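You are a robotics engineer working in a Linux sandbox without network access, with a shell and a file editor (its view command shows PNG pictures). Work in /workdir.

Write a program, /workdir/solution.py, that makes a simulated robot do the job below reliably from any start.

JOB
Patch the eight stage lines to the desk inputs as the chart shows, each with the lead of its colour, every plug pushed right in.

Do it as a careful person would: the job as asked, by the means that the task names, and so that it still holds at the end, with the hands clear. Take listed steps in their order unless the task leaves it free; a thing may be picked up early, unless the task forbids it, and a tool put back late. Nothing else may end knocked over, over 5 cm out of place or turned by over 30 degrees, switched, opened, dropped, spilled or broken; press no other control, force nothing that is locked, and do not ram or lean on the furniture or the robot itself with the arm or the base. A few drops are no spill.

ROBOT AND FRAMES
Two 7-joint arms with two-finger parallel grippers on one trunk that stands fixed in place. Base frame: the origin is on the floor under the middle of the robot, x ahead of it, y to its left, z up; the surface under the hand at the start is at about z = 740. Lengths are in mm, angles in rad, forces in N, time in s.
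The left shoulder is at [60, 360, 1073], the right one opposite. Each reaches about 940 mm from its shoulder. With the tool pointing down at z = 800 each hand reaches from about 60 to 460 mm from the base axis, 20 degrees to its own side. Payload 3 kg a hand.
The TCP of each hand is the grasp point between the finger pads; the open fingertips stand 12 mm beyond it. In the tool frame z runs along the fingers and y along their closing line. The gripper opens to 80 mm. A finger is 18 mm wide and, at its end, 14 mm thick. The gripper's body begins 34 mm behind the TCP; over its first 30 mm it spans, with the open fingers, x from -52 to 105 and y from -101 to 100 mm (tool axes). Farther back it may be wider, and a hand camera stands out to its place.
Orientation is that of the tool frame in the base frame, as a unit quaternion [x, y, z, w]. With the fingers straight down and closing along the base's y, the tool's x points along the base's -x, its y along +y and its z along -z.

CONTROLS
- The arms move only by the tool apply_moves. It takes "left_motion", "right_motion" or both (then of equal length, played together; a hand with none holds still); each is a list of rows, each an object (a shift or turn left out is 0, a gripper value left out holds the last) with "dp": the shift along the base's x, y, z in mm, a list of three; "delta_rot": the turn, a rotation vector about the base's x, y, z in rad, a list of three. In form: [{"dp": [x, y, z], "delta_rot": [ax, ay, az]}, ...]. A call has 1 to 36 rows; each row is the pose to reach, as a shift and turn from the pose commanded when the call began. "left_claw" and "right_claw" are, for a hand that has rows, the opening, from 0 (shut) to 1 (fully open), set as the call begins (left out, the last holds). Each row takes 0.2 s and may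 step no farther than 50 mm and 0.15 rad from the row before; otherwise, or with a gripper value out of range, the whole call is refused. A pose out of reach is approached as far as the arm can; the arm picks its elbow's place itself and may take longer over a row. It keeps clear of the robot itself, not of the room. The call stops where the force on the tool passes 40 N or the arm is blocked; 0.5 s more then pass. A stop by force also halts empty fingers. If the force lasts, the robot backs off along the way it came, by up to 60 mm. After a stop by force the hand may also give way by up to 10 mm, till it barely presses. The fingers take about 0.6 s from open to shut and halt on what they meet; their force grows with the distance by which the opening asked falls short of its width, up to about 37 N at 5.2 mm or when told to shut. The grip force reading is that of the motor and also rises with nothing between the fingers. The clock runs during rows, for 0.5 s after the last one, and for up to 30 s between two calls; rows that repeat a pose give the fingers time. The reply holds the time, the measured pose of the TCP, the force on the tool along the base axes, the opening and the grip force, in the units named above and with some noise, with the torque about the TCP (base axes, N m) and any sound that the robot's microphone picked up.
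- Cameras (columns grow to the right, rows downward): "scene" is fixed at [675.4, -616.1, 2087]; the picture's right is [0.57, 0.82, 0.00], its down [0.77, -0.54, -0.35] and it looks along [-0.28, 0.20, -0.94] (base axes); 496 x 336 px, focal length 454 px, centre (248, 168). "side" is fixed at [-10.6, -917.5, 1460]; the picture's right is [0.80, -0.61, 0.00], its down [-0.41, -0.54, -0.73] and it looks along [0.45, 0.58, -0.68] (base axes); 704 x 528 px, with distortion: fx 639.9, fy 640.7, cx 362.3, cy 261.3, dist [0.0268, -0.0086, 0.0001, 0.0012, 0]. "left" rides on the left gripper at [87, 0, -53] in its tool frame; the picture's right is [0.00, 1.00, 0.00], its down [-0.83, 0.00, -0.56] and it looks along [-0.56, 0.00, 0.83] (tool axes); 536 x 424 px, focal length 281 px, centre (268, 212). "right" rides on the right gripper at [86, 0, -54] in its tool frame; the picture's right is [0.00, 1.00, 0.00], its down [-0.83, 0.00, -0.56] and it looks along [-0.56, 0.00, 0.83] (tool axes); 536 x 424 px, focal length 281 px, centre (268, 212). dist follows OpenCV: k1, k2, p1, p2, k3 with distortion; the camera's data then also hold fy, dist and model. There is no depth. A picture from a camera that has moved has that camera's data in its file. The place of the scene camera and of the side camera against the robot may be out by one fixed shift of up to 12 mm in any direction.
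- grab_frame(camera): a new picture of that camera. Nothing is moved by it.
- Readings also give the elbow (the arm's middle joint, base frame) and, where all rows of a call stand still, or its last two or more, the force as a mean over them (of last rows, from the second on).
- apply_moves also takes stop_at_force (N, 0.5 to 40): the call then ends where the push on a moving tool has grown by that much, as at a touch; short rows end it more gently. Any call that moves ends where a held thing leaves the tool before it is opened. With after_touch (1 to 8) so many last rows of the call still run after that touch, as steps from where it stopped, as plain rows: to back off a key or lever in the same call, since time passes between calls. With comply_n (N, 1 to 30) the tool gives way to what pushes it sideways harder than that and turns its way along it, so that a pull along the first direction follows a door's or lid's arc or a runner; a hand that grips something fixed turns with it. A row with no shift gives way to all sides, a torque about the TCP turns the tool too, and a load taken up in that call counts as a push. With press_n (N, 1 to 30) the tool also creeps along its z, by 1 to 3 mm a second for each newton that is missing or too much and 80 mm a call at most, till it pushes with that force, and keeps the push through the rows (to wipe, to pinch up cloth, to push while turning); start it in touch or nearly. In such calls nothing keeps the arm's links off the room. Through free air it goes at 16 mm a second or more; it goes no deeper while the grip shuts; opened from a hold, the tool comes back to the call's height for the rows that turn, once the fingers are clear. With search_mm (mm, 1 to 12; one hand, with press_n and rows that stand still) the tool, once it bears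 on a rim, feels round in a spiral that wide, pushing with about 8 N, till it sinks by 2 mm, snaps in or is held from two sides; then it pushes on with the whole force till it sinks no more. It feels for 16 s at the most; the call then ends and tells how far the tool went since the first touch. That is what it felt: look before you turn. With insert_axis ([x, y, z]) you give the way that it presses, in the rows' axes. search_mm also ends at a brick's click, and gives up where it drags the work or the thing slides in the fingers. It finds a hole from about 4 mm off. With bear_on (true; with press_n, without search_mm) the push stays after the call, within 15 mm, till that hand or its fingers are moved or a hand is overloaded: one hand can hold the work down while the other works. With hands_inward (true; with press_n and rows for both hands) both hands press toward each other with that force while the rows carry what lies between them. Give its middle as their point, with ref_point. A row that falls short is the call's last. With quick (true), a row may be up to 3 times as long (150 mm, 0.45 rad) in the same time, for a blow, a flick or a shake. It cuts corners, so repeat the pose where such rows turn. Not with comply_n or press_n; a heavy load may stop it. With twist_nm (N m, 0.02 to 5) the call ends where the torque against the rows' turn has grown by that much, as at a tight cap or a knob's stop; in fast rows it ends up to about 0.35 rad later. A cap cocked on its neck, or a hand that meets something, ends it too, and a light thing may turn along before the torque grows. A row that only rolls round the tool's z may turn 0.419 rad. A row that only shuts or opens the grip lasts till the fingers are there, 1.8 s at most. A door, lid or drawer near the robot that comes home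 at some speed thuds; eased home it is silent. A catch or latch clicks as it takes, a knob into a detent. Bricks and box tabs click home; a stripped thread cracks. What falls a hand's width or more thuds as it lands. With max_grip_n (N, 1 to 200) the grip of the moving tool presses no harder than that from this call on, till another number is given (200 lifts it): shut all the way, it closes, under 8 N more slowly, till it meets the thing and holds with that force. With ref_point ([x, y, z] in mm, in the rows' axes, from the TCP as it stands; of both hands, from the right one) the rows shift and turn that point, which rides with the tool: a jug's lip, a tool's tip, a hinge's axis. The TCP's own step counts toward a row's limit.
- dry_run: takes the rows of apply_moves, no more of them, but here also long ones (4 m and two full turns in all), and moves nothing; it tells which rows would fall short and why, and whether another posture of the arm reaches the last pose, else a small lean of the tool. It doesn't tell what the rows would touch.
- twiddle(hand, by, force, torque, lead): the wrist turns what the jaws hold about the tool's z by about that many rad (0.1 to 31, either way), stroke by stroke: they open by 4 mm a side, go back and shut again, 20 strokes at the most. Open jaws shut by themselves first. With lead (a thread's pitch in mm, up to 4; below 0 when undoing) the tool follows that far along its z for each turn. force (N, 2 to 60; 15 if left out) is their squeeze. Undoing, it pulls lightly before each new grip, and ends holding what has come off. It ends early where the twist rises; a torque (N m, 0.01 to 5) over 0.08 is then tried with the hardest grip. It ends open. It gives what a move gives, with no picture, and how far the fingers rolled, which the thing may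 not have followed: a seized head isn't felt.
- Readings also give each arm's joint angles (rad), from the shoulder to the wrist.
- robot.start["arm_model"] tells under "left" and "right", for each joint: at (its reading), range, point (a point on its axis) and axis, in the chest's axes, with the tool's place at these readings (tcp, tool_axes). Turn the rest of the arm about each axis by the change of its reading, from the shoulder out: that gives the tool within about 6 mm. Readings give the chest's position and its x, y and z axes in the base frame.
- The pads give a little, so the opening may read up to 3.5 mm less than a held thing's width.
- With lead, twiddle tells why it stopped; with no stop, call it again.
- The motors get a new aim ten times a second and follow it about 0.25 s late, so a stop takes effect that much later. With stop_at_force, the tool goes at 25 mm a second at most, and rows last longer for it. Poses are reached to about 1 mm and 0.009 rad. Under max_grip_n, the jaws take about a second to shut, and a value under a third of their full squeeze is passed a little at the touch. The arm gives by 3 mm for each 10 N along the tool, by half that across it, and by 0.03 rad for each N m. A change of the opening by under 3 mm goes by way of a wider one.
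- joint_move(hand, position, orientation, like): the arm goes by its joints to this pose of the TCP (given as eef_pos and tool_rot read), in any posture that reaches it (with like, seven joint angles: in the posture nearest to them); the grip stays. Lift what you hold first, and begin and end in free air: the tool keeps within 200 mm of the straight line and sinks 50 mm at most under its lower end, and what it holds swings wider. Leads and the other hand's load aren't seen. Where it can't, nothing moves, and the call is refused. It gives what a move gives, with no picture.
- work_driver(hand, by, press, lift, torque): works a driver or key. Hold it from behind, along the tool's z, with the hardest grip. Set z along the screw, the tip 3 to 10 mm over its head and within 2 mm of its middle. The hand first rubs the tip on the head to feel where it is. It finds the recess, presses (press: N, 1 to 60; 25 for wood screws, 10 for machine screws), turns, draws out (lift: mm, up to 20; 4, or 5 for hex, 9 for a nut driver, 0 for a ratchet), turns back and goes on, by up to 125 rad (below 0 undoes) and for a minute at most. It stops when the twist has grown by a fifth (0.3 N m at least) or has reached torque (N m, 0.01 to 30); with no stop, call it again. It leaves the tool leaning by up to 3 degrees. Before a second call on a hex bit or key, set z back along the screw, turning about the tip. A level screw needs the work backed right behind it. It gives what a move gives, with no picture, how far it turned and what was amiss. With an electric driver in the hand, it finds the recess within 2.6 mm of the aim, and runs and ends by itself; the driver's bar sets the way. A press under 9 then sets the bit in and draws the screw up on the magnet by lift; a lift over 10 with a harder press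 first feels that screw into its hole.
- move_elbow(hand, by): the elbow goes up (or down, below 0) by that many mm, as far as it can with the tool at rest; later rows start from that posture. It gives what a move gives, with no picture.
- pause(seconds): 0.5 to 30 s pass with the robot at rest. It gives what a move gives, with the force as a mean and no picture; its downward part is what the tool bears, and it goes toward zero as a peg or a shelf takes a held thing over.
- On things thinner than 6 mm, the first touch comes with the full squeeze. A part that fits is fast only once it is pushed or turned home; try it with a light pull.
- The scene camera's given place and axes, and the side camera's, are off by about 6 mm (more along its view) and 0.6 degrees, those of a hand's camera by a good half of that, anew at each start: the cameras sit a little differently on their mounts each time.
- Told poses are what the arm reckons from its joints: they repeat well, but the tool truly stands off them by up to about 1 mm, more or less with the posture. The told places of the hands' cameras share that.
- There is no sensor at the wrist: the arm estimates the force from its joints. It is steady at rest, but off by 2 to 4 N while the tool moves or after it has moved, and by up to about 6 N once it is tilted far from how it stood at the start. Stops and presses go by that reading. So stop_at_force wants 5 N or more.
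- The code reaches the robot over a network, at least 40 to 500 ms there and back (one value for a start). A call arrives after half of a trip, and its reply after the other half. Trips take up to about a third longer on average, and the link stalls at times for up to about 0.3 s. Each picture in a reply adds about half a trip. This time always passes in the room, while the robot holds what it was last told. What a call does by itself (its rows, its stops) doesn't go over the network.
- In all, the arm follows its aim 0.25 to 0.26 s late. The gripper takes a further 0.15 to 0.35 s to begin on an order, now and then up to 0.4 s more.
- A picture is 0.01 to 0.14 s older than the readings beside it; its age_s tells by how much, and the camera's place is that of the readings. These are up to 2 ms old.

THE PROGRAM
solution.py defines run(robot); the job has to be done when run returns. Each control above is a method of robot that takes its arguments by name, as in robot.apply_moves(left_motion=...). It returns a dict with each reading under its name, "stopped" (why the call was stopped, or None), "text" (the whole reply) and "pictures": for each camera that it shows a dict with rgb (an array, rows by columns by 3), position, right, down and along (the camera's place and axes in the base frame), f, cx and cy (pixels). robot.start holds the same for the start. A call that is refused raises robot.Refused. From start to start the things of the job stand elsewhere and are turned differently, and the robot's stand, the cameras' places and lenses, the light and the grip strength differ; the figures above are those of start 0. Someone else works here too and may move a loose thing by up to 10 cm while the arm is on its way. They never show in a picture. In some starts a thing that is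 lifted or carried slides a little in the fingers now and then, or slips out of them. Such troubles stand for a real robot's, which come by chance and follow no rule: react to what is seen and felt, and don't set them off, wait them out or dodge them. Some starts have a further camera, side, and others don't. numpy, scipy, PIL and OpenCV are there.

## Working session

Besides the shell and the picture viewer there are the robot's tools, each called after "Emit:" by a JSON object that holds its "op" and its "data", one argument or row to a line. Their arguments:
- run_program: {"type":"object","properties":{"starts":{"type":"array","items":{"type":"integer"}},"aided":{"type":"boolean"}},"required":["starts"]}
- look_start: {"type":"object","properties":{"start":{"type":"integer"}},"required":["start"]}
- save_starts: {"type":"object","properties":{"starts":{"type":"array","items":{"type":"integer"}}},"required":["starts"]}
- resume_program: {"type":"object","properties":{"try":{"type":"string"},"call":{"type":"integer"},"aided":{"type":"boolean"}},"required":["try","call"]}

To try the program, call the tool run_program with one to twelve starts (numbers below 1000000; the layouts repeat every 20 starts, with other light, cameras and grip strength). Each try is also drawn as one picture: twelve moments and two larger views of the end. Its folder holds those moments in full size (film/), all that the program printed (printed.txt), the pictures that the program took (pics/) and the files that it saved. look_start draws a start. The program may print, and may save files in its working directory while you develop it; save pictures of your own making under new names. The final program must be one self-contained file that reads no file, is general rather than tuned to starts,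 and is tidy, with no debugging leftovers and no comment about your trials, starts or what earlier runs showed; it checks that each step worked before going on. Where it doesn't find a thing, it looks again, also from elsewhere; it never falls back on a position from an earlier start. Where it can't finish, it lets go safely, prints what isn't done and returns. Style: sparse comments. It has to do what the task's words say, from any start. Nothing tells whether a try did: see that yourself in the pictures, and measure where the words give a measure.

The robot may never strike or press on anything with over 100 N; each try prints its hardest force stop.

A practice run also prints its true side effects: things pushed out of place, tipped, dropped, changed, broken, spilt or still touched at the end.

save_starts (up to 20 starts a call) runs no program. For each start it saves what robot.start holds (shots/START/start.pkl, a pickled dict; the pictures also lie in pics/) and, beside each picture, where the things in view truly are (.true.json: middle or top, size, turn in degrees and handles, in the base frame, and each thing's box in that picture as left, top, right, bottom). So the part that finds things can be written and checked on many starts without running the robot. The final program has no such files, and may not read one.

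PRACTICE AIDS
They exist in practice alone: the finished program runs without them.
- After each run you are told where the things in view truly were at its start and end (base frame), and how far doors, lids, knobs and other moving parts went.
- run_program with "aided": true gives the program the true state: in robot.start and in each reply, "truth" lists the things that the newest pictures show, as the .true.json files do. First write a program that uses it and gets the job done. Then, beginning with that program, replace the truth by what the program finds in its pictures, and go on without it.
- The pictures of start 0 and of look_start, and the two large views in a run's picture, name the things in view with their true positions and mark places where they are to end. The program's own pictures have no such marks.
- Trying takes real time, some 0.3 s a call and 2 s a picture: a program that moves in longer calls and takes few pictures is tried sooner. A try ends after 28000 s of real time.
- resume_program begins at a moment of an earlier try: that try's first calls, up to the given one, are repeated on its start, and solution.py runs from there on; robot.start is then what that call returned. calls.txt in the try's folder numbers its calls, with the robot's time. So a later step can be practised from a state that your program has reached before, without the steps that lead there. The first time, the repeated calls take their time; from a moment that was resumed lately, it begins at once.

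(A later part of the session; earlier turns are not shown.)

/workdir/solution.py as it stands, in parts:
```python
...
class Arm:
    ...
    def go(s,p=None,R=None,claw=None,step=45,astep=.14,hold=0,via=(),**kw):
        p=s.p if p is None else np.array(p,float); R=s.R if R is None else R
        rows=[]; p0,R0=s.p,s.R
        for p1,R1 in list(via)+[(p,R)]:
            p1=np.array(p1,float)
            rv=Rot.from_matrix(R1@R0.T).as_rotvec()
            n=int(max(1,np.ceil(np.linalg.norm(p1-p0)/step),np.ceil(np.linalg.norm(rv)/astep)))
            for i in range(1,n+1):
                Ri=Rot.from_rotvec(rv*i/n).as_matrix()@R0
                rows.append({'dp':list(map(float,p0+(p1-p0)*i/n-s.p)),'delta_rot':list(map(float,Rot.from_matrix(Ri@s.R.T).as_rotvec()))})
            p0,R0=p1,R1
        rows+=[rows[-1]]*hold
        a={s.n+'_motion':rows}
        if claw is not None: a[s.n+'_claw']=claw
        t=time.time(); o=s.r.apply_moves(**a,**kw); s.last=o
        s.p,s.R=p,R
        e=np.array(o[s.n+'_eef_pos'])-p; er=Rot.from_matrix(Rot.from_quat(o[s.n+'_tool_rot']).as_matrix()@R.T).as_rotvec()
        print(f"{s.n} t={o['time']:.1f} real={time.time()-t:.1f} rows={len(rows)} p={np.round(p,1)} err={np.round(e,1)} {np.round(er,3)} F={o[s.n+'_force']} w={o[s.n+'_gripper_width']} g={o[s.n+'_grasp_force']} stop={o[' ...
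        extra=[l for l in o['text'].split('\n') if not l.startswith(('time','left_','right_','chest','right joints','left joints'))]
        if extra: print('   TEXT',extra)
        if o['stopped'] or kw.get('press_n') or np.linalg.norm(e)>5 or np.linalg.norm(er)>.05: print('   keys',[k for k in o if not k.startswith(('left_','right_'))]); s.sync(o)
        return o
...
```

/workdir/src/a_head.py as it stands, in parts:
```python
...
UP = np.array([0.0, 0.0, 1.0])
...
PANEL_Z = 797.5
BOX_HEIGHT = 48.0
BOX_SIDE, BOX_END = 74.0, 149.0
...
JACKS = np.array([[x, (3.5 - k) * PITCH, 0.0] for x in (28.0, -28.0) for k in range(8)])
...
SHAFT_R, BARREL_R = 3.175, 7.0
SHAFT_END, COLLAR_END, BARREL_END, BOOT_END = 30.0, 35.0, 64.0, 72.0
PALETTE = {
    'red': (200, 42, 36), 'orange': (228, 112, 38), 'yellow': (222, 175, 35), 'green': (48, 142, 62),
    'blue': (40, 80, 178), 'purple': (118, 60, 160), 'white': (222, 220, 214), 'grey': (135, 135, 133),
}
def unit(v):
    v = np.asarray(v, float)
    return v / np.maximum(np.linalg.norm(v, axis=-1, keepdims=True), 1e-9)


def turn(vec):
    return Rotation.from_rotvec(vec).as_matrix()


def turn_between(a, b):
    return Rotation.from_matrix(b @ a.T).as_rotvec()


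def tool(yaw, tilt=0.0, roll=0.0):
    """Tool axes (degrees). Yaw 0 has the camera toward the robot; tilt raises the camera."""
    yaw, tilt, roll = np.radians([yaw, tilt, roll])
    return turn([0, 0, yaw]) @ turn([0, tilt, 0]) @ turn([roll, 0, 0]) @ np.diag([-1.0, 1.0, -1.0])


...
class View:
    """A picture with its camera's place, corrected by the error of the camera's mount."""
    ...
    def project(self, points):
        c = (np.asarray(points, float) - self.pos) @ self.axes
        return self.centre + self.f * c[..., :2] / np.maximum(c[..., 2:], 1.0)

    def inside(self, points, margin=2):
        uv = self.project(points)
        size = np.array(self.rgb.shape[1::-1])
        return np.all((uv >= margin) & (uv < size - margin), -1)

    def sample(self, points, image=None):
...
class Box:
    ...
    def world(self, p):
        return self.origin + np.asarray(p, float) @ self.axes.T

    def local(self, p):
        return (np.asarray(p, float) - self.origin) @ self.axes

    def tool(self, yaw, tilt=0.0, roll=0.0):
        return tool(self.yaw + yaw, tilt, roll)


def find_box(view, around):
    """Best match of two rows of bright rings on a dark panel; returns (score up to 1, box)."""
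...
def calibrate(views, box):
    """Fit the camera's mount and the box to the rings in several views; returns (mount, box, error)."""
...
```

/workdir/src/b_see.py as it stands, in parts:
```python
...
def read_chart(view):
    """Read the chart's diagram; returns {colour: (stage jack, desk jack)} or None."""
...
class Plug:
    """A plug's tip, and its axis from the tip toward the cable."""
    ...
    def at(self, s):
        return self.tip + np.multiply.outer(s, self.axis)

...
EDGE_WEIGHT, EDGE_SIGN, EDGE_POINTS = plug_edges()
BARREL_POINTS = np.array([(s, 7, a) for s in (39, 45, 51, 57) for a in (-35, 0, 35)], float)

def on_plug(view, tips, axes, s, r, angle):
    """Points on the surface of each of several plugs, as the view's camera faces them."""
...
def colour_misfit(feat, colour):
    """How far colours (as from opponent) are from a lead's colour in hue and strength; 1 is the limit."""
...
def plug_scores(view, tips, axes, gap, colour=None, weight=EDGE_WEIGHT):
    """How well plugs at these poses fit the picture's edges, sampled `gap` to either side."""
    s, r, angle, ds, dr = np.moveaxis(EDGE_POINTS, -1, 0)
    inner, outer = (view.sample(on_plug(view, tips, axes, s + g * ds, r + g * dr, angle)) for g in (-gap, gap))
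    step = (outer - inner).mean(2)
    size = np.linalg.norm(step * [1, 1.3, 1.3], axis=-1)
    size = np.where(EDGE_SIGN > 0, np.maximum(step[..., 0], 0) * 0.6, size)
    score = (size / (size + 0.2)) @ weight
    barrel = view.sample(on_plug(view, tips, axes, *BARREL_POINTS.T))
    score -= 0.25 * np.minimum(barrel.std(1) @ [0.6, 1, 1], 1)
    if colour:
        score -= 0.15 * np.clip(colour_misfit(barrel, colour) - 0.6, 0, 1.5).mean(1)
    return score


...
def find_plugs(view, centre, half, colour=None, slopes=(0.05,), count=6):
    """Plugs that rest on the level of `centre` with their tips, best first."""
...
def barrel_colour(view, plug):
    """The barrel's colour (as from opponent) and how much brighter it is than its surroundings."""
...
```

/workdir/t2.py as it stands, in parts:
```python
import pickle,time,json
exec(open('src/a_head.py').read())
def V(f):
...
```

```bash
cd /workdir; python3 - <<'E'
s=open('src/a_head.py').read()
s=s.replace("BOX_HEIGHT = 48.0","BOARD = -48.5")
s=s.replace('''    def inside(self, points, margin=2):
        uv = self.project(points)
        size = np.array(self.rgb.shape[1::-1])
        return np.all((uv >= margin) & (uv < size - margin), -1)
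''','''    def inside(self, points, margin=2):
        uv = self.project(points)
        size = np.array(self.rgb.shape[1::-1])
        return np.all((uv >= margin) & (uv < size - margin), -1)
''')
open('src/a_head.py','w').write(s)
s=open('src/b_see.py').read()
s=s.replace('''    if colour:
        score -= 0.15''','''    boot = inner[:, BOOT_EDGES, :, 0].mean((1, 2))
    score -= 0.5 * np.clip(0.3 - (barrel[..., 0].mean(1) - boot), 0, 0.5)
    if colour:
        score -= 0.15''')
s=s.replace("BARREL_POINTS = np","BOOT_EDGES = EDGE_POINTS[:, 0, 0] == 66\nBARREL_POINTS = np")
open('src/b_see.py','w').write(s)
E
cat > src/c_hand.py <<'E'

class Hand:
    """One arm, with the pose that it was last told to take."""

    def __init__(self, robot, side):
        self.robot, self.side = robot, side
        self.reply = robot.start
        self.pos, self.rot = self.measured()

    def read(self, name):
        return self.reply[f'{self.side}_{name}']

    def measured(self):
        return np.array(self.read('eef_pos'), float), Rotation.from_quat(self.read('tool_rot')).as_matrix()

    def steps(self, poses, step):
        out, (pos, rot) = [], (self.pos, self.rot)
        for goal, goal_rot in poses:
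            shift, swing = np.asarray(goal, float) - pos, turn_between(rot, goal_rot)
            count = int(np.ceil(max(np.linalg.norm(shift) / step, np.linalg.norm(swing) / 0.145, 1e-6)))
            out += [(pos + shift * k / count, turn(swing * k / count) @ rot) for k in range(1, count + 1)]
            pos, rot = out[-1]
        return out

    def rows(self, poses):
        rows = [{'dp': (p - self.pos).tolist(), 'delta_rot': turn_between(self.rot, r).tolist()} for p, r in poses]
        return {f'{self.side}_motion': rows}

    def can_reach(self, *poses):
        return 'fall short' not in self.robot.dry_run(**self.rows(poses))['text']

    def go(self, *poses, step=48.0, hold=0, opening=None, **options):
        """Move through the poses; True if the last one was reached."""
        todo = self.steps(poses or [(self.pos, self.rot)], step)
        todo += todo[-1:] * hold
        if opening is not None:
            options[f'{self.side}_claw'] = opening / 80
        for first in range(0, len(todo), 36):
            part = todo[first:first + 36]
            self.reply = self.robot.apply_moves(**self.rows(part), **options)
            self.pos, self.rot = part[-1]
            pos, rot = self.measured()
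            if self.reply['stopped'] or 'press_n' in options or 'short' in self.reply['text']:
                self.pos, self.rot = pos, rot
                return False
        return True

    def shift(self, by, **options):
        return self.go((self.pos + by, self.rot), **options)

    def picture(self):
        return self.robot.grab_frame(camera=self.side)['pictures'][self.side]


def block_points(x, y, z):
    axes = [np.linspace(a, b, int(np.ceil(abs(b - a) / 11)) + 1) for a, b in (x, y, z)]
    return np.stack(np.meshgrid(*axes), -1).reshape(-1, 3)


HAND_POINTS = np.vstack([block_points((-32, 32), (-101, 101), (-36, -58)),
                         block_points((-52, -32), (-17, 17), (-35, -70)),
                         block_points((68, 105), (-18, 18), (-36, -70))])
CAMERA_AT = np.array([86.0, 0.0, -54.0])
SHOULDER = np.array([60.0, -360.0, 1073.0])


def finger_points(opening):
    inner = opening / 2
    one = np.vstack([block_points((-9, 9), (inner, inner + 14), (-9, 12)),
                     block_points((-10, 10), (inner + 10, inner + 26), (-22, -34))])
    return np.vstack([one, one * [1, -1, 1]])


def wrist_room(pos, rot):
    """Distance from the shoulder to the wrist; the elbow folds no further than to about 215."""
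    arm = pos - 210 * rot[:, 2] - SHOULDER
    along = arm @ rot[:, 2]
    return np.hypot(along, np.sqrt(max(arm @ arm - along ** 2, 0)) - 88)


def eased(pos, rot):
    """The pose, with the wrist leaned away from the shoulder where the arm would be folded up."""
    axis = np.cross(UP, unit((pos - SHOULDER) * [1, 1, 0]))
    for lean in np.radians(np.arange(0, 31, 2.0)):
        leaned = turn(axis * lean) @ rot
        if wrist_room(pos, leaned) > 235:
            break
    return pos, leaned

E
cat > src/d_job.py <<'E'

GRIP_AT = 56.0
PAD_DEPTH = 6.0
LANE_X = -135.0
CARRY_Z = 300.0
LIGHT_GRIP = 12


class Job:
    def __init__(self, robot):
        self.robot = robot
        self.hand = Hand(robot, 'right')
        self.mount = np.zeros(6)
        self.box = self.chart = None
        self.loose = {}
        self.seated = {}
        self.yaw = 0.0

    def look(self):
        return View(self.hand.picture(), self.mount)

    def pose(self, p, yaw, tilt=0.0):
        return eased(self.box.world(p), self.box.tool(yaw, tilt))

    def here(self):
        return self.box.local(self.hand.pos)

    def route(self, start, yaw0, goal, yaw1, tilt0=0.0, tilt1=0.0):
        """Poses along a straight line that turn the wrist by way of the yaws between."""
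        start, goal = np.asarray(start, float), np.asarray(goal, float)
        count = int(np.ceil(max(np.linalg.norm(goal - start) / 140, abs(yaw1 - yaw0) / 24, 1)))
        self.yaw = yaw1
        return [self.pose(start + (goal - start) * t, yaw0 + (yaw1 - yaw0) * t, tilt0 + (tilt1 - tilt0) * t)
                for t in np.arange(1, count + 1) / count]

    def fly(self, goal, yaw, tilt=0.0, level=130.0, **options):
        """Go to a place by way of a level that is clear of the plugs and their leads."""
        start, goal = self.here(), np.asarray(goal, float)
        above, over = (np.r_[p[:2], max(p[2], level)] for p in (start, goal))
        poses = [self.pose(above, self.yaw)] if above[2] > start[2] + 1 else []
        poses += self.route(above, self.yaw, over, yaw, 0.0, tilt)
        if over[2] > goal[2] + 1:
            poses.append(self.pose(goal, yaw, tilt))
        return self.hand.go(*poses, **options)

    def survey(self):
        Hand(self.robot, 'left').go(([380, 430, 1100], tool(0)))
        self.hand.go(([410, -280, 1100], tool(0)))
        views = [self.look()]
        score, self.box = find_box(views[0], [500, -280])
        self.fly([0, 0, 205], 0, -22)
        self.chart = read_chart(self.look())
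        for place, yaw, tilt in (([20, 0, 110], 0, 15), ([0, 60, 110], -60, 0)):
            self.fly(place, yaw, tilt, level=0)
            views.append(self.look())
        self.fly([-20, 250, 160], -90, 10)
        sides = [self.look()]
        for place in ([0, 90, 95], [0, -70, 95]):
            self.fly(place, 90, level=0)
            views.append(self.look())
        self.fly([-20, -250, 160], 90, 10)
        sides.append(self.look())
        self.mount, self.box, error = calibrate(views + sides, self.box)
        for colour in PALETTE:
            found = [p for view, y in zip(sides, (240, -240)) for p in self.plugs_in(view, colour, [-20, y, BOARD], 220)]
            self.loose[colour] = sorted(found, key=lambda p: -p.score)[:2]
        self.note('survey', score, error, self.mount, self.box.origin, self.chart,
                  {c: [(self.box.local(p.middle).round(), round(p.score, 2)) for p in v] for c, v in self.loose.items()})

    def note(self, *what):
        pass

    def plugs_in(self, view, colour, around, half, slopes=(0.05,)):
        """Plugs of a colour that the view shows."""
        good = []
        for plug in find_plugs(view, self.box.world(around), half, colour, slopes):
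            feat, brighter = barrel_colour(view, plug)
            shade = {'white': brighter > 0.3, 'grey': brighter < 0.42}.get(colour, True)
            if plug.score > 0.42 and colour_misfit(feat, colour) < 1 and shade:
                good.append(plug)
        return good

    def clearance(self, points):
        """Least distance from points to the box and the plugs in it."""
        p = self.box.local(points)
        gap = np.maximum(np.maximum(np.abs(p[:, 0]) - BOX_SIDE, np.abs(p[:, 1]) - BOX_END), p[:, 2] + 1.5)
        for jack in self.seated:
            gap = np.minimum(gap, np.maximum(np.linalg.norm(p[:, :2] - JACKS[jack, :2], axis=1) - BARREL_R,
                                             p[:, 2] - (BOOT_END - SHAFT_END)))
        return gap.min()

    def plan_grip(self, plug, opening):
        """The best pose for gripping a plug with the camera on the cable's side: (cost, pos, rot, yaw)."""
        axis = plug.axis @ self.box.axes
        yaw = (np.degrees(np.arctan2(-axis[1], -axis[0])) + 125) % 360 - 125
        slope = np.degrees(np.arcsin(axis[2]))
        fingers = finger_points(opening)
        best = None
        for tilt in (-12, 0, 12, 24):
            for roll in (-12, -6, 0, 6, 12):
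                rot = self.box.tool(yaw, tilt, roll)
                pos = plug.at(GRIP_AT) - rot[:, 2] * (PAD_DEPTH - 3)
                low = self.box.local(pos + finger_points(16) @ rot.T)[:, 2].min()
                back = max(BOARD + 0.5 - low, 0)
                pos = pos - rot[:, 2] * back
                body = pos + HAND_POINTS @ rot.T
                room = min(self.clearance(body), self.clearance(pos + fingers @ rot.T),
                           self.box.local(body)[:, 2].min() - BOARD - 10)
                cost = 3 * max(4 - room, 0) + abs(tilt) / 10 + abs(roll) / 4 + max(back - 5, 0) + max(220 - wrist_room(pos, rot), 0) / 8
                if best is None or cost < best[0]:
                    best = (cost, pos, rot, yaw, 90 - slope + tilt)
        return best

    def pick(self, plug):
        colour = plug.colour
        cost, pos, rot, yaw, angle = self.plan_grip(plug, 30)
        self.fly(self.box.local(pos) + [0, 0, 75], yaw, opening=30)
        view = self.look()
        near = [p for p in self.plugs_in(view, colour, np.r_[self.box.local(plug.middle)[:2], BOARD], 60)
                if np.linalg.norm(p.middle - plug.middle) < 18]
        self.note('pick', view, near)
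        if not near:
            return None
        plug = near[0]
        cost, pos, rot, self.yaw, angle = self.plan_grip(plug, 30)
        self.note('grip', cost, self.box.local(pos), self.yaw, angle)
        self.hand.go((pos + 25 * UP, rot), (pos + 8 * UP, rot), (pos, rot), step=30)
        self.hand.go(opening=0, max_grip_n=LIGHT_GRIP)
        return angle if self.holding() else None

    def holding(self):
        return 11 < self.hand.read('gripper_width') < 16

    def pivot_poses(self, y, angle):
        """Poses that swing the plug upright in the fingers, its tip against the near wall."""
        tip = np.array([-BOX_SIDE - SHAFT_R, y, -16.0])
        lean0 = min(50.0, angle * 0.6)
        poses = []
        for t in (0, 0, 0.15, 0.3, 0.45, 0.6, 0.75, 0.88, 1):
            lean, tilt = np.radians(lean0 * (1 - t) + 1.5 * t), (angle - lean0) * (1 - t) - 5 * t
            rot = self.box.tool(0, tilt)
            pad = tip + GRIP_AT * np.array([-np.sin(lean), 0, np.cos(lean)]) - [0 if poses else 12, 0, 0]
            poses.append((self.box.world(pad) - PAD_DEPTH * rot[:, 2], rot))
        return poses

    def carry(self, y):
        """Lift the whole lead and trail its other plug into the lane before the box."""
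        start = self.here()
        top = np.r_[start[:2], CARRY_Z]
        over = np.array([LANE_X, y - 150, CARRY_Z])
        poses = [self.pose(start + [0, 0, 60], self.yaw)] + self.route(start + [0, 0, 60], self.yaw, top, self.yaw)
        corner = np.array([LANE_X, start[1], CARRY_Z])
        poses += self.route(top, self.yaw, corner, self.yaw)
        poses += self.route(corner, self.yaw, over, 90)
        self.hand.go(*poses)
        self.note('hanging')
        low = np.array([LANE_X, y + 20, 110])
        self.hand.go(*self.route(over, 90, over + [0, 10, -45], 90), *self.route(over + [0, 10, -45], 90, low, 90))
        self.note('laid')

    def upright(self, y, angle):
        poses = self.pivot_poses(y, angle)
        start, first = self.here(), self.box.local(poses[0][0])
        above = np.r_[start[:2], max(start[2], 60)]
        way = [self.pose(above, self.yaw)] + self.route(above, self.yaw, first + [-10, 0, 45], 0, 0, angle * 0.4)
        self.hand.go(*way, poses[0])
        self.note('at wall')
        self.hand.go(*poses[1:], step=12, hold=1)
        return self.holding()

    def insert(self, colour, jack):
        start = self.here()
        yaw = 90
        hover = JACKS[jack] + [0, 0, GRIP_AT + PAD_DEPTH + 28]
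        off = start + [-6, 0, 0]
        up = np.r_[off[:2], 125]
        side = hover - [np.sign(hover[0]) * 14, 0, 0]
        poses = [(self.box.world(off), self.hand.rot), self.pose(up, 0)] + self.route(up, 0, np.r_[side[:2], 125], yaw)
        self.hand.go(*poses, self.pose(side, yaw), opening=0, max_grip_n=200)
        view = self.look()
        pos, rot = self.hand.measured()
        plug = held_plug(view, pos, rot, colour)
        self.note('held', view, [plug], (plug.tip - pos) @ rot, np.degrees(plug.axis @ rot))
        tip = (plug.tip - pos) @ rot
        axis = plug.axis @ rot
        rot = turn(np.cross(rot @ (axis * [1, 0, 1]), UP)) @ self.box.tool(yaw)
        mouth = self.box.world(JACKS[jack]) - rot @ tip
        self.hand.go((mouth + 20 * UP, rot), (mouth + 6 * UP, rot), step=15)
        self.note('over', self.look(), [], self.hand.measured()[0] - mouth)
        self.hand.go((mouth - 12 * UP, rot), stop_at_force=12)
        depth = mouth[2] - self.hand.measured()[0][2]
        self.note('entered', depth, self.hand.read('force'))
        if depth < 6:
            self.hand.go(hold=2, press_n=22, search_mm=5, insert_axis=[0, 0, -1])
            self.note('searched', self.hand.reply['text'].split('\n')[-3:], self.hand.measured()[0] - mouth)
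        else:
            self.hand.go((mouth - 30 * UP, rot), (mouth - 37 * UP, rot), step=4, hold=1)
        snapped = 'snap' in self.hand.reply['text']
        self.note('pushed', snapped, self.hand.measured()[0] - mouth, self.hand.read('force'))
        pos = self.hand.measured()[0]
        self.hand.go((np.r_[self.hand.pos[:2], pos[2]], self.hand.rot), opening=24, hold=3)
        self.hand.shift(70 * UP)
        self.seated[jack] = colour
        return snapped

    def find_partner(self, colour, y):
        for place, yaw in (([-90, y - 40, 170], 0), ([-90, y + 80, 170], 0), ([-90, y - 160, 170], 0)):
            self.fly(place, yaw, 25, opening=80)
            view = self.look()
            found = self.plugs_in(view, colour, [LANE_X, y, BOARD], 260, (0.05, 0.4))
            self.note('partner', view, found)
            if found:
                return found[0]

    def patch(self, colour):
        far, near = self.chart[colour]
        y = JACKS[near, 1]
        plug = min(self.loose[colour], key=lambda p: abs(self.box.local(p.middle)[0]))
        angle = self.pick(plug)
        if angle is None:
            return False
        self.carry(y)
        if not (self.upright(y, angle) and self.insert(colour, near)):
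            return False
        plug = self.find_partner(colour, y)
        angle = plug and self.pick(plug)
        if angle is None:
            return False
        return self.upright(y, angle) and self.insert(colour, far)


def held_plug(view, pos, rot, colour):
    rng = np.random.default_rng(0)
    mean, spread = np.array([0.0, 0.0, GRIP_AT + PAD_DEPTH, 0.0]), np.array([2.0, 0.6, 4.0, 0.08])
    root = np.diag(spread)
    for k in range(12):
        x = mean + rng.standard_normal((300, 4)) @ root.T
        axes = np.stack([np.sin(x[:, 3]), 0 * x[:, 3], -np.cos(x[:, 3])], -1)
        tips = x[:, :3] * [1, 1, 0] + [0, 0, PAD_DEPTH] - (x[:, 2:3] - PAD_DEPTH) * axes
        score = plug_scores(view, pos + tips @ rot.T, axes @ rot.T, max(1.8 - 0.2 * k, 0.6), colour)
        order = np.argsort(score)[-25:]
        offsets = x[order] - mean
        root = np.linalg.cholesky(0.6 * offsets.T @ offsets / 25 + 0.15 * root @ root.T)
        mean = x[order].mean(0)
    return Plug(pos + rot @ tips[order].mean(0), rot @ axes[order].mean(0), score[order].mean(), colour)


def run(robot):
    job = Job(robot)
    job.survey()
    for colour in sorted(PALETTE, key=lambda c: -job.chart[c][1])[:3]:
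        ok = job.patch(colour)
        print(colour, ok)
        if not ok:
            break
E
cat > src/z_debug.py <<'E'


# ---- development wrapper ----
import pickle as _pk, time as _tm
np.set_printoptions(precision=1, suppress=True, linewidth=220)
_log = open('log.txt', 'w', buffering=1)
_state = {'n': 0, 'call': 0, 't0': _tm.time(), 'job': None}


class _Robot:
    def __init__(self, robot):
        self._r, self.start, self.Refused = robot, robot.start, robot.Refused

    def __getattr__(self, name):
        def call(**kw):
            o = getattr(self._r, name)(**kw)
            _state['call'] += 1
            if 'right_eef_pos' in o and name != 'grab_frame':
                extra = [l for l in o['text'].split('\n') if not l.startswith(('time', 'left_', 'right_', 'chest', 'right joints', 'left joints', 'stops so'))]
                job = _state['job']
                p = np.array(o['right_eef_pos'])
                p = job.box.local(p) if job and job.box else p
                rows = len(kw.get('right_motion', []))
                print(f"    #{_state['call']} {name} t={o['time']:.1f} real={_tm.time() - _state['t0']:.0f} rows={rows} p={p} F={o['right_force']} w={o['right_gripper_width']} q={np.round(o['right_joint angles'], 1).tolist()}", *extra, file=_log)
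            elif name == 'dry_run':
                print(f"    #{_state['call']} dry {o['text']}", file=_log)
            if 'truth' in o:
                _state['truth'] = o['truth']
            return o
        return call


def _note(self, *what):
    _state['job'] = self
    what = list(what)
    if len(what) > 1 and isinstance(what[1], View):
        _state['n'] += 1
        view, plugs = what[1], what[2]
        name = f"n{_state['n']:03d}_{what[0].replace(' ', '_')}"
        pic = dict(rgb=view.rgb, f=view.f, cx=view.centre[0] + .5, cy=view.centre[1] + .5, position=view.told_pos,
                   right=view.told_axes[:, 0], down=view.told_axes[:, 1], along=view.told_axes[:, 2])
        _pk.dump(dict(pictures={'right': pic}, mount=self.mount, box=(self.box.origin, self.box.yaw), pose=self.hand.measured(),
                      plugs=[(p.tip, p.axis, p.score, p.colour) for p in plugs], seated=dict(self.seated), truth=_state.get('truth'),
                      width=self.hand.read('gripper_width')), open(name + '.pkl', 'wb'))
        im = view.rgb.copy()
        pr = np.array([(0, 2), (2, 3.175), (30, 3.175), (30, 7), (35, 7), (61, 7), (64, 4.5), (72, 3.3)], float)
        s, r = np.r_[pr[:, 0], pr[::-1, 0]], np.r_[pr[:, 1], -pr[::-1, 1]]
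        for p in plugs:
            uv = view.project(on_plug(view, p.tip[None], p.axis[None], s, r, 90 + 0 * s)[0])
            cv2.polylines(im, [np.rint(uv * 16).astype(np.int32)], True, (255, 0, 255), 1, cv2.LINE_AA, 4)
        cv2.imwrite(name + '.jpg', im[:, :, ::-1])
        what[0:3] = [name, [(p.colour, self.box.local(p.middle), (p.axis @ self.box.axes * 100).round(), round(p.score, 2)) for p in plugs]]
    elif what[0] in _SIDE_NOTES and 'side' in self.robot.start['pictures']:
        _state['n'] += 1
        cv2.imwrite(f"n{_state['n']:03d}_side_{what[0].replace(' ', '_')}.jpg", self.robot.grab_frame(camera='side')['pictures']['side']['rgb'][:, :, ::-1])
    print(*what, file=_log)


Job.note = _note
_run = run


def run(robot):
    _run(_Robot(robot))
    print('real', round(_tm.time() - _state['t0']))
E
cat > build.sh <<'E'
#!/bin/bash
cd /workdir; cat src/a_head.py src/b_see.py src/c_hand.py src/d_job.py > solution.py
if [ "$1" != final ]; then cat src/z_debug.py >> solution.py; echo "_SIDE_NOTES = ($1)" >> solution.py; fi
python3 -c "import ast;ast.parse(open('solution.py').read())"
E
chmod +x build.sh; ./build.sh "'hanging','laid','at wall','pushed'"
```

```text
(no output)
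```

Emit:
{"op": "run_program", "data": {
  "starts": [0,3,16,13],
  "aided": true
}}

```text
start 0: the program crashed; ended at 28 s after 17 calls; force stops 0; side effects: none; picture: runs/007_start0/film.png
truly, at the start (base frame, mm): red patch lead middle [325.0, -631.0, 752.0]; red plug middle [306.0, -534.0, 756.0], turned 0.0 degrees; red plug middle [344.0, -534.0, 756.0], turned -180.0 degrees; orange patch lead middle [481.0, 4.0, 752.0]; orange plug middle [462.0, -92.0, 756.0], turned -179.0 degrees; orange plug middle [500.0, -92.0, 756.0], turned -1.0 degrees; green patch lead middle [560.0, -631.0, 752.0]; green plug middle [540.0, -534.0, 756.0], turned -2.0 degrees; green plug middle [578.0, -534.0, 756.0], turned -1.0 degrees; purple patch lead middle [404.0, -631.0, 752.0]; purple plug middle [384.0, -534.0, 756.0], turned -180.0 degrees; purple plug middle [422.0, -534.0, 756.0], turned 0.0 degrees; blue patch lead middle [559.0, 4.0, 752.0]; blue plug middle [540.0, -92.0, 756.0], turned 0.0 degrees; blue plug middle [578.0, -92.0, 756.0], turned -180.0 degrees; yellow patch lead middle [325.0, 5.0, 752.0]
truly, at the end (base frame, mm): red patch lead middle [325.0, -631.0, 752.0]; red plug middle [306.0, -534.0, 756.0], turned 0.0 degrees; red plug middle [344.0, -534.0, 756.0], turned -180.0 degrees; orange patch lead middle [481.0, 4.0, 752.0]; orange plug middle [462.0, -92.0, 756.0], turned -179.0 degrees; orange plug middle [500.0, -92.0, 756.0], turned -1.0 degrees; green patch lead middle [560.0, -631.0, 752.0]; green plug middle [540.0, -534.0, 756.0], turned -2.0 degrees; green plug middle [578.0, -534.0, 756.0], turned -1.0 degrees; purple patch lead middle [404.0, -631.0, 752.0]; purple plug middle [384.0, -534.0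, 756.0], turned -180.0 degrees; purple plug middle [422.0, -534.0, 756.0], turned 0.0 degrees; blue patch lead middle [559.0, 4.0, 752.0]; blue plug middle [540.0, -92.0, 756.0], turned 0.0 degrees; blue plug middle [578.0, -92.0, 756.0], turned -180.0 degrees; yellow patch lead middle [325.0, 5.0, 752.0]
Traceback (most recent call last):
  File "solution.py", line 799, in run
    _run(_Robot(robot))
    ~~~~^^^^^^^^^^^^^^^
  File "solution.py", line 730, in run
    job.survey()
    ~~~~~~~~~~^^
  File "solution.py", line 545, in survey
    found = [p for view, y in zip(sides, (240, -240)) for p in self.plugs_in(view, colour, [-20, y, BOARD], 220)]
                                                               ~~~~~~~~~~~~~^^^^^^^^^^^^^^^^^^^^^^^^^^^^^^^^^^^^
  File "solution.py", line 556, in plugs_in
    for plug in find_plugs(view, self.box.world(around), half, colour, slopes):
                ~~~~~~~~~~^^^^^^^^^^^^^^^^^^^^^^^^^^^^^^^^^^^^^^^^^^^^^^^^^^^^
  File "solution.py", line 372, in find_plugs
    score = plug_scores(view, tips, axes, 2.2, colour)
  File "solution.py", line 306, in plug_scores
    score -= 0.5 * np.clip(0.3 - (barrel[..., 0].mean(1) - boot), 0, 0.5)
                                  ~~~~~~~~~~~~~~~~~~~~~~~^~~~~~
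ValueError: operands could not be broadcast together with shapes (48,) (2,)

start 3: the program crashed; ended at 23 s after 17 calls; force stops 0; side effects: none; picture: runs/007_start3/film.png
truly, at the start (base frame, mm): red patch lead middle [323.0, -488.0, 752.0]; red plug middle [304.0, -391.0, 756.0], turned 0.0 degrees; red plug middle [342.0, -391.0, 756.0], turned -180.0 degrees; orange patch lead middle [478.0, 148.0, 752.0]; orange plug middle [460.0, 51.0, 756.0], turned -179.0 degrees; orange plug middle [498.0, 51.0, 756.0], turned -1.0 degrees; green patch lead middle [557.0, -488.0, 752.0]; green plug middle [538.0, -391.0, 756.0], turned -2.0 degrees; green plug middle [576.0, -391.0, 756.0], turned -1.0 degrees; purple patch lead middle [402.0, -488.0, 752.0]; purple plug middle [382.0, -391.0, 756.0], turned -180.0 degrees; purple plug middle [420.0, -391.0, 756.0], turned 0.0 degrees; blue patch lead middle [557.0, 147.0, 752.0]; blue plug middle [538.0, 51.0, 756.0], turned 0.0 degrees; blue plug middle [576.0, 51.0, 756.0], turned -180.0 degrees; yellow patch lead middle [322.0, 148.0, 752.0]
truly, at the end (base frame, mm): red patch lead middle [323.0, -488.0, 752.0]; red plug middle [304.0, -391.0, 756.0], turned 0.0 degrees; red plug middle [342.0, -391.0, 756.0], turned -180.0 degrees; orange patch lead middle [478.0, 148.0, 752.0]; orange plug middle [460.0, 51.0, 756.0], turned -179.0 degrees; orange plug middle [498.0, 51.0, 756.0], turned -1.0 degrees; green patch lead middle [557.0, -488.0, 752.0]; green plug middle [538.0, -391.0, 756.0], turned -2.0 degrees; green plug middle [576.0, -391.0, 756.0], turned -1.0 degrees; purple patch lead middle [402.0, -488.0, 752.0]; purple plug middle [382.0, -391.0, 756.0], turned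 -180.0 degrees; purple plug middle [420.0, -391.0, 756.0], turned 0.0 degrees; blue patch lead middle [557.0, 147.0, 752.0]; blue plug middle [538.0, 51.0, 756.0], turned 0.0 degrees; blue plug middle [576.0, 51.0, 756.0], turned -180.0 degrees; yellow patch lead middle [322.0, 148.0, 752.0]
Traceback (most recent call last):
  File "solution.py", line 799, in run
    _run(_Robot(robot))
    ~~~~^^^^^^^^^^^^^^^
  File "solution.py", line 730, in run
    job.survey()
    ~~~~~~~~~~^^
  File "solution.py", line 545, in survey
    found = [p for view, y in zip(sides, (240, -240)) for p in self.plugs_in(view, colour, [-20, y, BOARD], 220)]
                                                               ~~~~~~~~~~~~~^^^^^^^^^^^^^^^^^^^^^^^^^^^^^^^^^^^^
  File "solution.py", line 556, in plugs_in
    for plug in find_plugs(view, self.box.world(around), half, colour, slopes):
                ~~~~~~~~~~^^^^^^^^^^^^^^^^^^^^^^^^^^^^^^^^^^^^^^^^^^^^^^^^^^^^
  File "solution.py", line 372, in find_plugs
    score = plug_scores(view, tips, axes, 2.2, colour)
  File "solution.py", line 306, in plug_scores
    score -= 0.5 * np.clip(0.3 - (barrel[..., 0].mean(1) - boot), 0, 0.5)
                                  ~~~~~~~~~~~~~~~~~~~~~~~^~~~~~
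ValueError: operands could not be broadcast together with shapes (48,) (2,)

start 16: the program crashed; ended at 25 s after 17 calls; force stops 0; side effects: none; picture: runs/007_start16/film.png
truly, at the start (base frame, mm): red patch lead middle [373.0, -685.0, 752.0]; red plug middle [355.0, -588.0, 756.0], turned 0.0 degrees; red plug middle [393.0, -588.0, 756.0], turned -180.0 degrees; orange patch lead middle [530.0, -50.0, 752.0]; orange plug middle [512.0, -146.0, 756.0], turned -179.0 degrees; orange plug middle [550.0, -146.0, 756.0], turned -1.0 degrees; green patch lead middle [608.0, -685.0, 752.0]; green plug middle [589.0, -588.0, 756.0], turned -2.0 degrees; green plug middle [627.0, -588.0, 756.0], turned -1.0 degrees; purple patch lead middle [452.0, -685.0, 752.0]; purple plug middle [433.0, -588.0, 756.0], turned 180.0 degrees; purple plug middle [471.0, -588.0, 756.0], turned 0.0 degrees; blue patch lead middle [609.0, -50.0, 752.0]; blue plug middle [590.0, -146.0, 756.0], turned 0.0 degrees; blue plug middle [628.0, -146.0, 756.0], turned 180.0 degrees; yellow patch lead middle [374.0, -49.0, 752.0]
truly, at the end (base frame, mm): red patch lead middle [373.0, -685.0, 752.0]; red plug middle [355.0, -588.0, 756.0], turned 0.0 degrees; red plug middle [393.0, -588.0, 756.0], turned -180.0 degrees; orange patch lead middle [530.0, -50.0, 752.0]; orange plug middle [512.0, -146.0, 756.0], turned -179.0 degrees; orange plug middle [550.0, -146.0, 756.0], turned -1.0 degrees; green patch lead middle [608.0, -685.0, 752.0]; green plug middle [589.0, -588.0, 756.0], turned -2.0 degrees; green plug middle [627.0, -588.0, 756.0], turned -1.0 degrees; purple patch lead middle [452.0, -685.0, 752.0]; purple plug middle [433.0, -588.0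, 756.0], turned 180.0 degrees; purple plug middle [471.0, -588.0, 756.0], turned 0.0 degrees; blue patch lead middle [609.0, -50.0, 752.0]; blue plug middle [590.0, -146.0, 756.0], turned 0.0 degrees; blue plug middle [628.0, -146.0, 756.0], turned 180.0 degrees; yellow patch lead middle [374.0, -49.0, 752.0]
Traceback (most recent call last):
  File "solution.py", line 799, in run
    _run(_Robot(robot))
    ~~~~^^^^^^^^^^^^^^^
  File "solution.py", line 730, in run
    job.survey()
    ~~~~~~~~~~^^
  File "solution.py", line 545, in survey
    found = [p for view, y in zip(sides, (240, -240)) for p in self.plugs_in(view, colour, [-20, y, BOARD], 220)]
                                                               ~~~~~~~~~~~~~^^^^^^^^^^^^^^^^^^^^^^^^^^^^^^^^^^^^
  File "solution.py", line 556, in plugs_in
    for plug in find_plugs(view, self.box.world(around), half, colour, slopes):
                ~~~~~~~~~~^^^^^^^^^^^^^^^^^^^^^^^^^^^^^^^^^^^^^^^^^^^^^^^^^^^^
  File "solution.py", line 372, in find_plugs
    score = plug_scores(view, tips, axes, 2.2, colour)
  File "solution.py", line 306, in plug_scores
    score -= 0.5 * np.clip(0.3 - (barrel[..., 0].mean(1) - boot), 0, 0.5)
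                                  ~~~~~~~~~~~~~~~~~~~~~~~^~~~~~
ValueError: operands could not be broadcast together with shapes (48,) (2,)

start 13: the program crashed; ended at 27 s after 17 calls; force stops 0; side effects: none; picture: runs/007_start13/film.png
truly, at the start (base frame, mm): red patch lead middle [424.0, -590.0, 752.0]; red plug middle [406.0, -493.0, 756.0], turned 0.0 degrees; red plug middle [444.0, -493.0, 756.0], turned -180.0 degrees; orange patch lead middle [580.0, 46.0, 752.0]; orange plug middle [562.0, -51.0, 756.0], turned -179.0 degrees; orange plug middle [600.0, -51.0, 756.0], turned -1.0 degrees; green patch lead middle [659.0, -590.0, 752.0]; green plug middle [640.0, -493.0, 756.0], turned -2.0 degrees; green plug middle [678.0, -493.0, 756.0], turned -1.0 degrees; purple patch lead middle [503.0, -590.0, 752.0]; purple plug middle [484.0, -493.0, 756.0], turned -180.0 degrees; purple plug middle [522.0, -493.0, 756.0], turned 0.0 degrees; blue patch lead middle [659.0, 45.0, 752.0]; blue plug middle [640.0, -51.0, 756.0], turned 0.0 degrees; blue plug middle [678.0, -51.0, 756.0], turned -180.0 degrees; yellow patch lead middle [424.0, 46.0, 752.0]
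truly, at the end (base frame, mm): red patch lead middle [424.0, -590.0, 752.0]; red plug middle [406.0, -493.0, 756.0], turned 0.0 degrees; red plug middle [444.0, -493.0, 756.0], turned -180.0 degrees; orange patch lead middle [580.0, 46.0, 752.0]; orange plug middle [562.0, -51.0, 756.0], turned -179.0 degrees; orange plug middle [600.0, -51.0, 756.0], turned -1.0 degrees; green patch lead middle [659.0, -590.0, 752.0]; green plug middle [640.0, -493.0, 756.0], turned -2.0 degrees; green plug middle [678.0, -493.0, 756.0], turned -1.0 degrees; purple patch lead middle [503.0, -590.0, 752.0]; purple plug middle [484.0, -493.0, 756.0], turned -180.0 degrees; purple plug middle [522.0, -493.0, 756.0], turned 0.0 degrees; blue patch lead middle [659.0, 45.0, 752.0]; blue plug middle [640.0, -51.0, 756.0], turned 0.0 degrees; blue plug middle [678.0, -51.0, 756.0], turned -180.0 degrees; yellow patch lead middle [424.0, 46.0, 752.0]
Traceback (most recent call last):
  File "solution.py", line 799, in run
    _run(_Robot(robot))
    ~~~~^^^^^^^^^^^^^^^
  File "solution.py", line 730, in run
    job.survey()
    ~~~~~~~~~~^^
  File "solution.py", line 545, in survey
    found = [p for view, y in zip(sides, (240, -240)) for p in self.plugs_in(view, colour, [-20, y, BOARD], 220)]
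                                                               ~~~~~~~~~~~~~^^^^^^^^^^^^^^^^^^^^^^^^^^^^^^^^^^^^
  File "solution.py", line 556, in plugs_in
    for plug in find_plugs(view, self.box.world(around), half, colour, slopes):
                ~~~~~~~~~~^^^^^^^^^^^^^^^^^^^^^^^^^^^^^^^^^^^^^^^^^^^^^^^^^^^^
  File "solution.py", line 372, in find_plugs
    score = plug_scores(view, tips, axes, 2.2, colour)
  File "solution.py", line 306, in plug_scores
    score -= 0.5 * np.clip(0.3 - (barrel[..., 0].mean(1) - boot), 0, 0.5)
                                  ~~~~~~~~~~~~~~~~~~~~~~~^~~~~~
ValueError: operands could not be broadcast together with shapes (48,) (2,)
```

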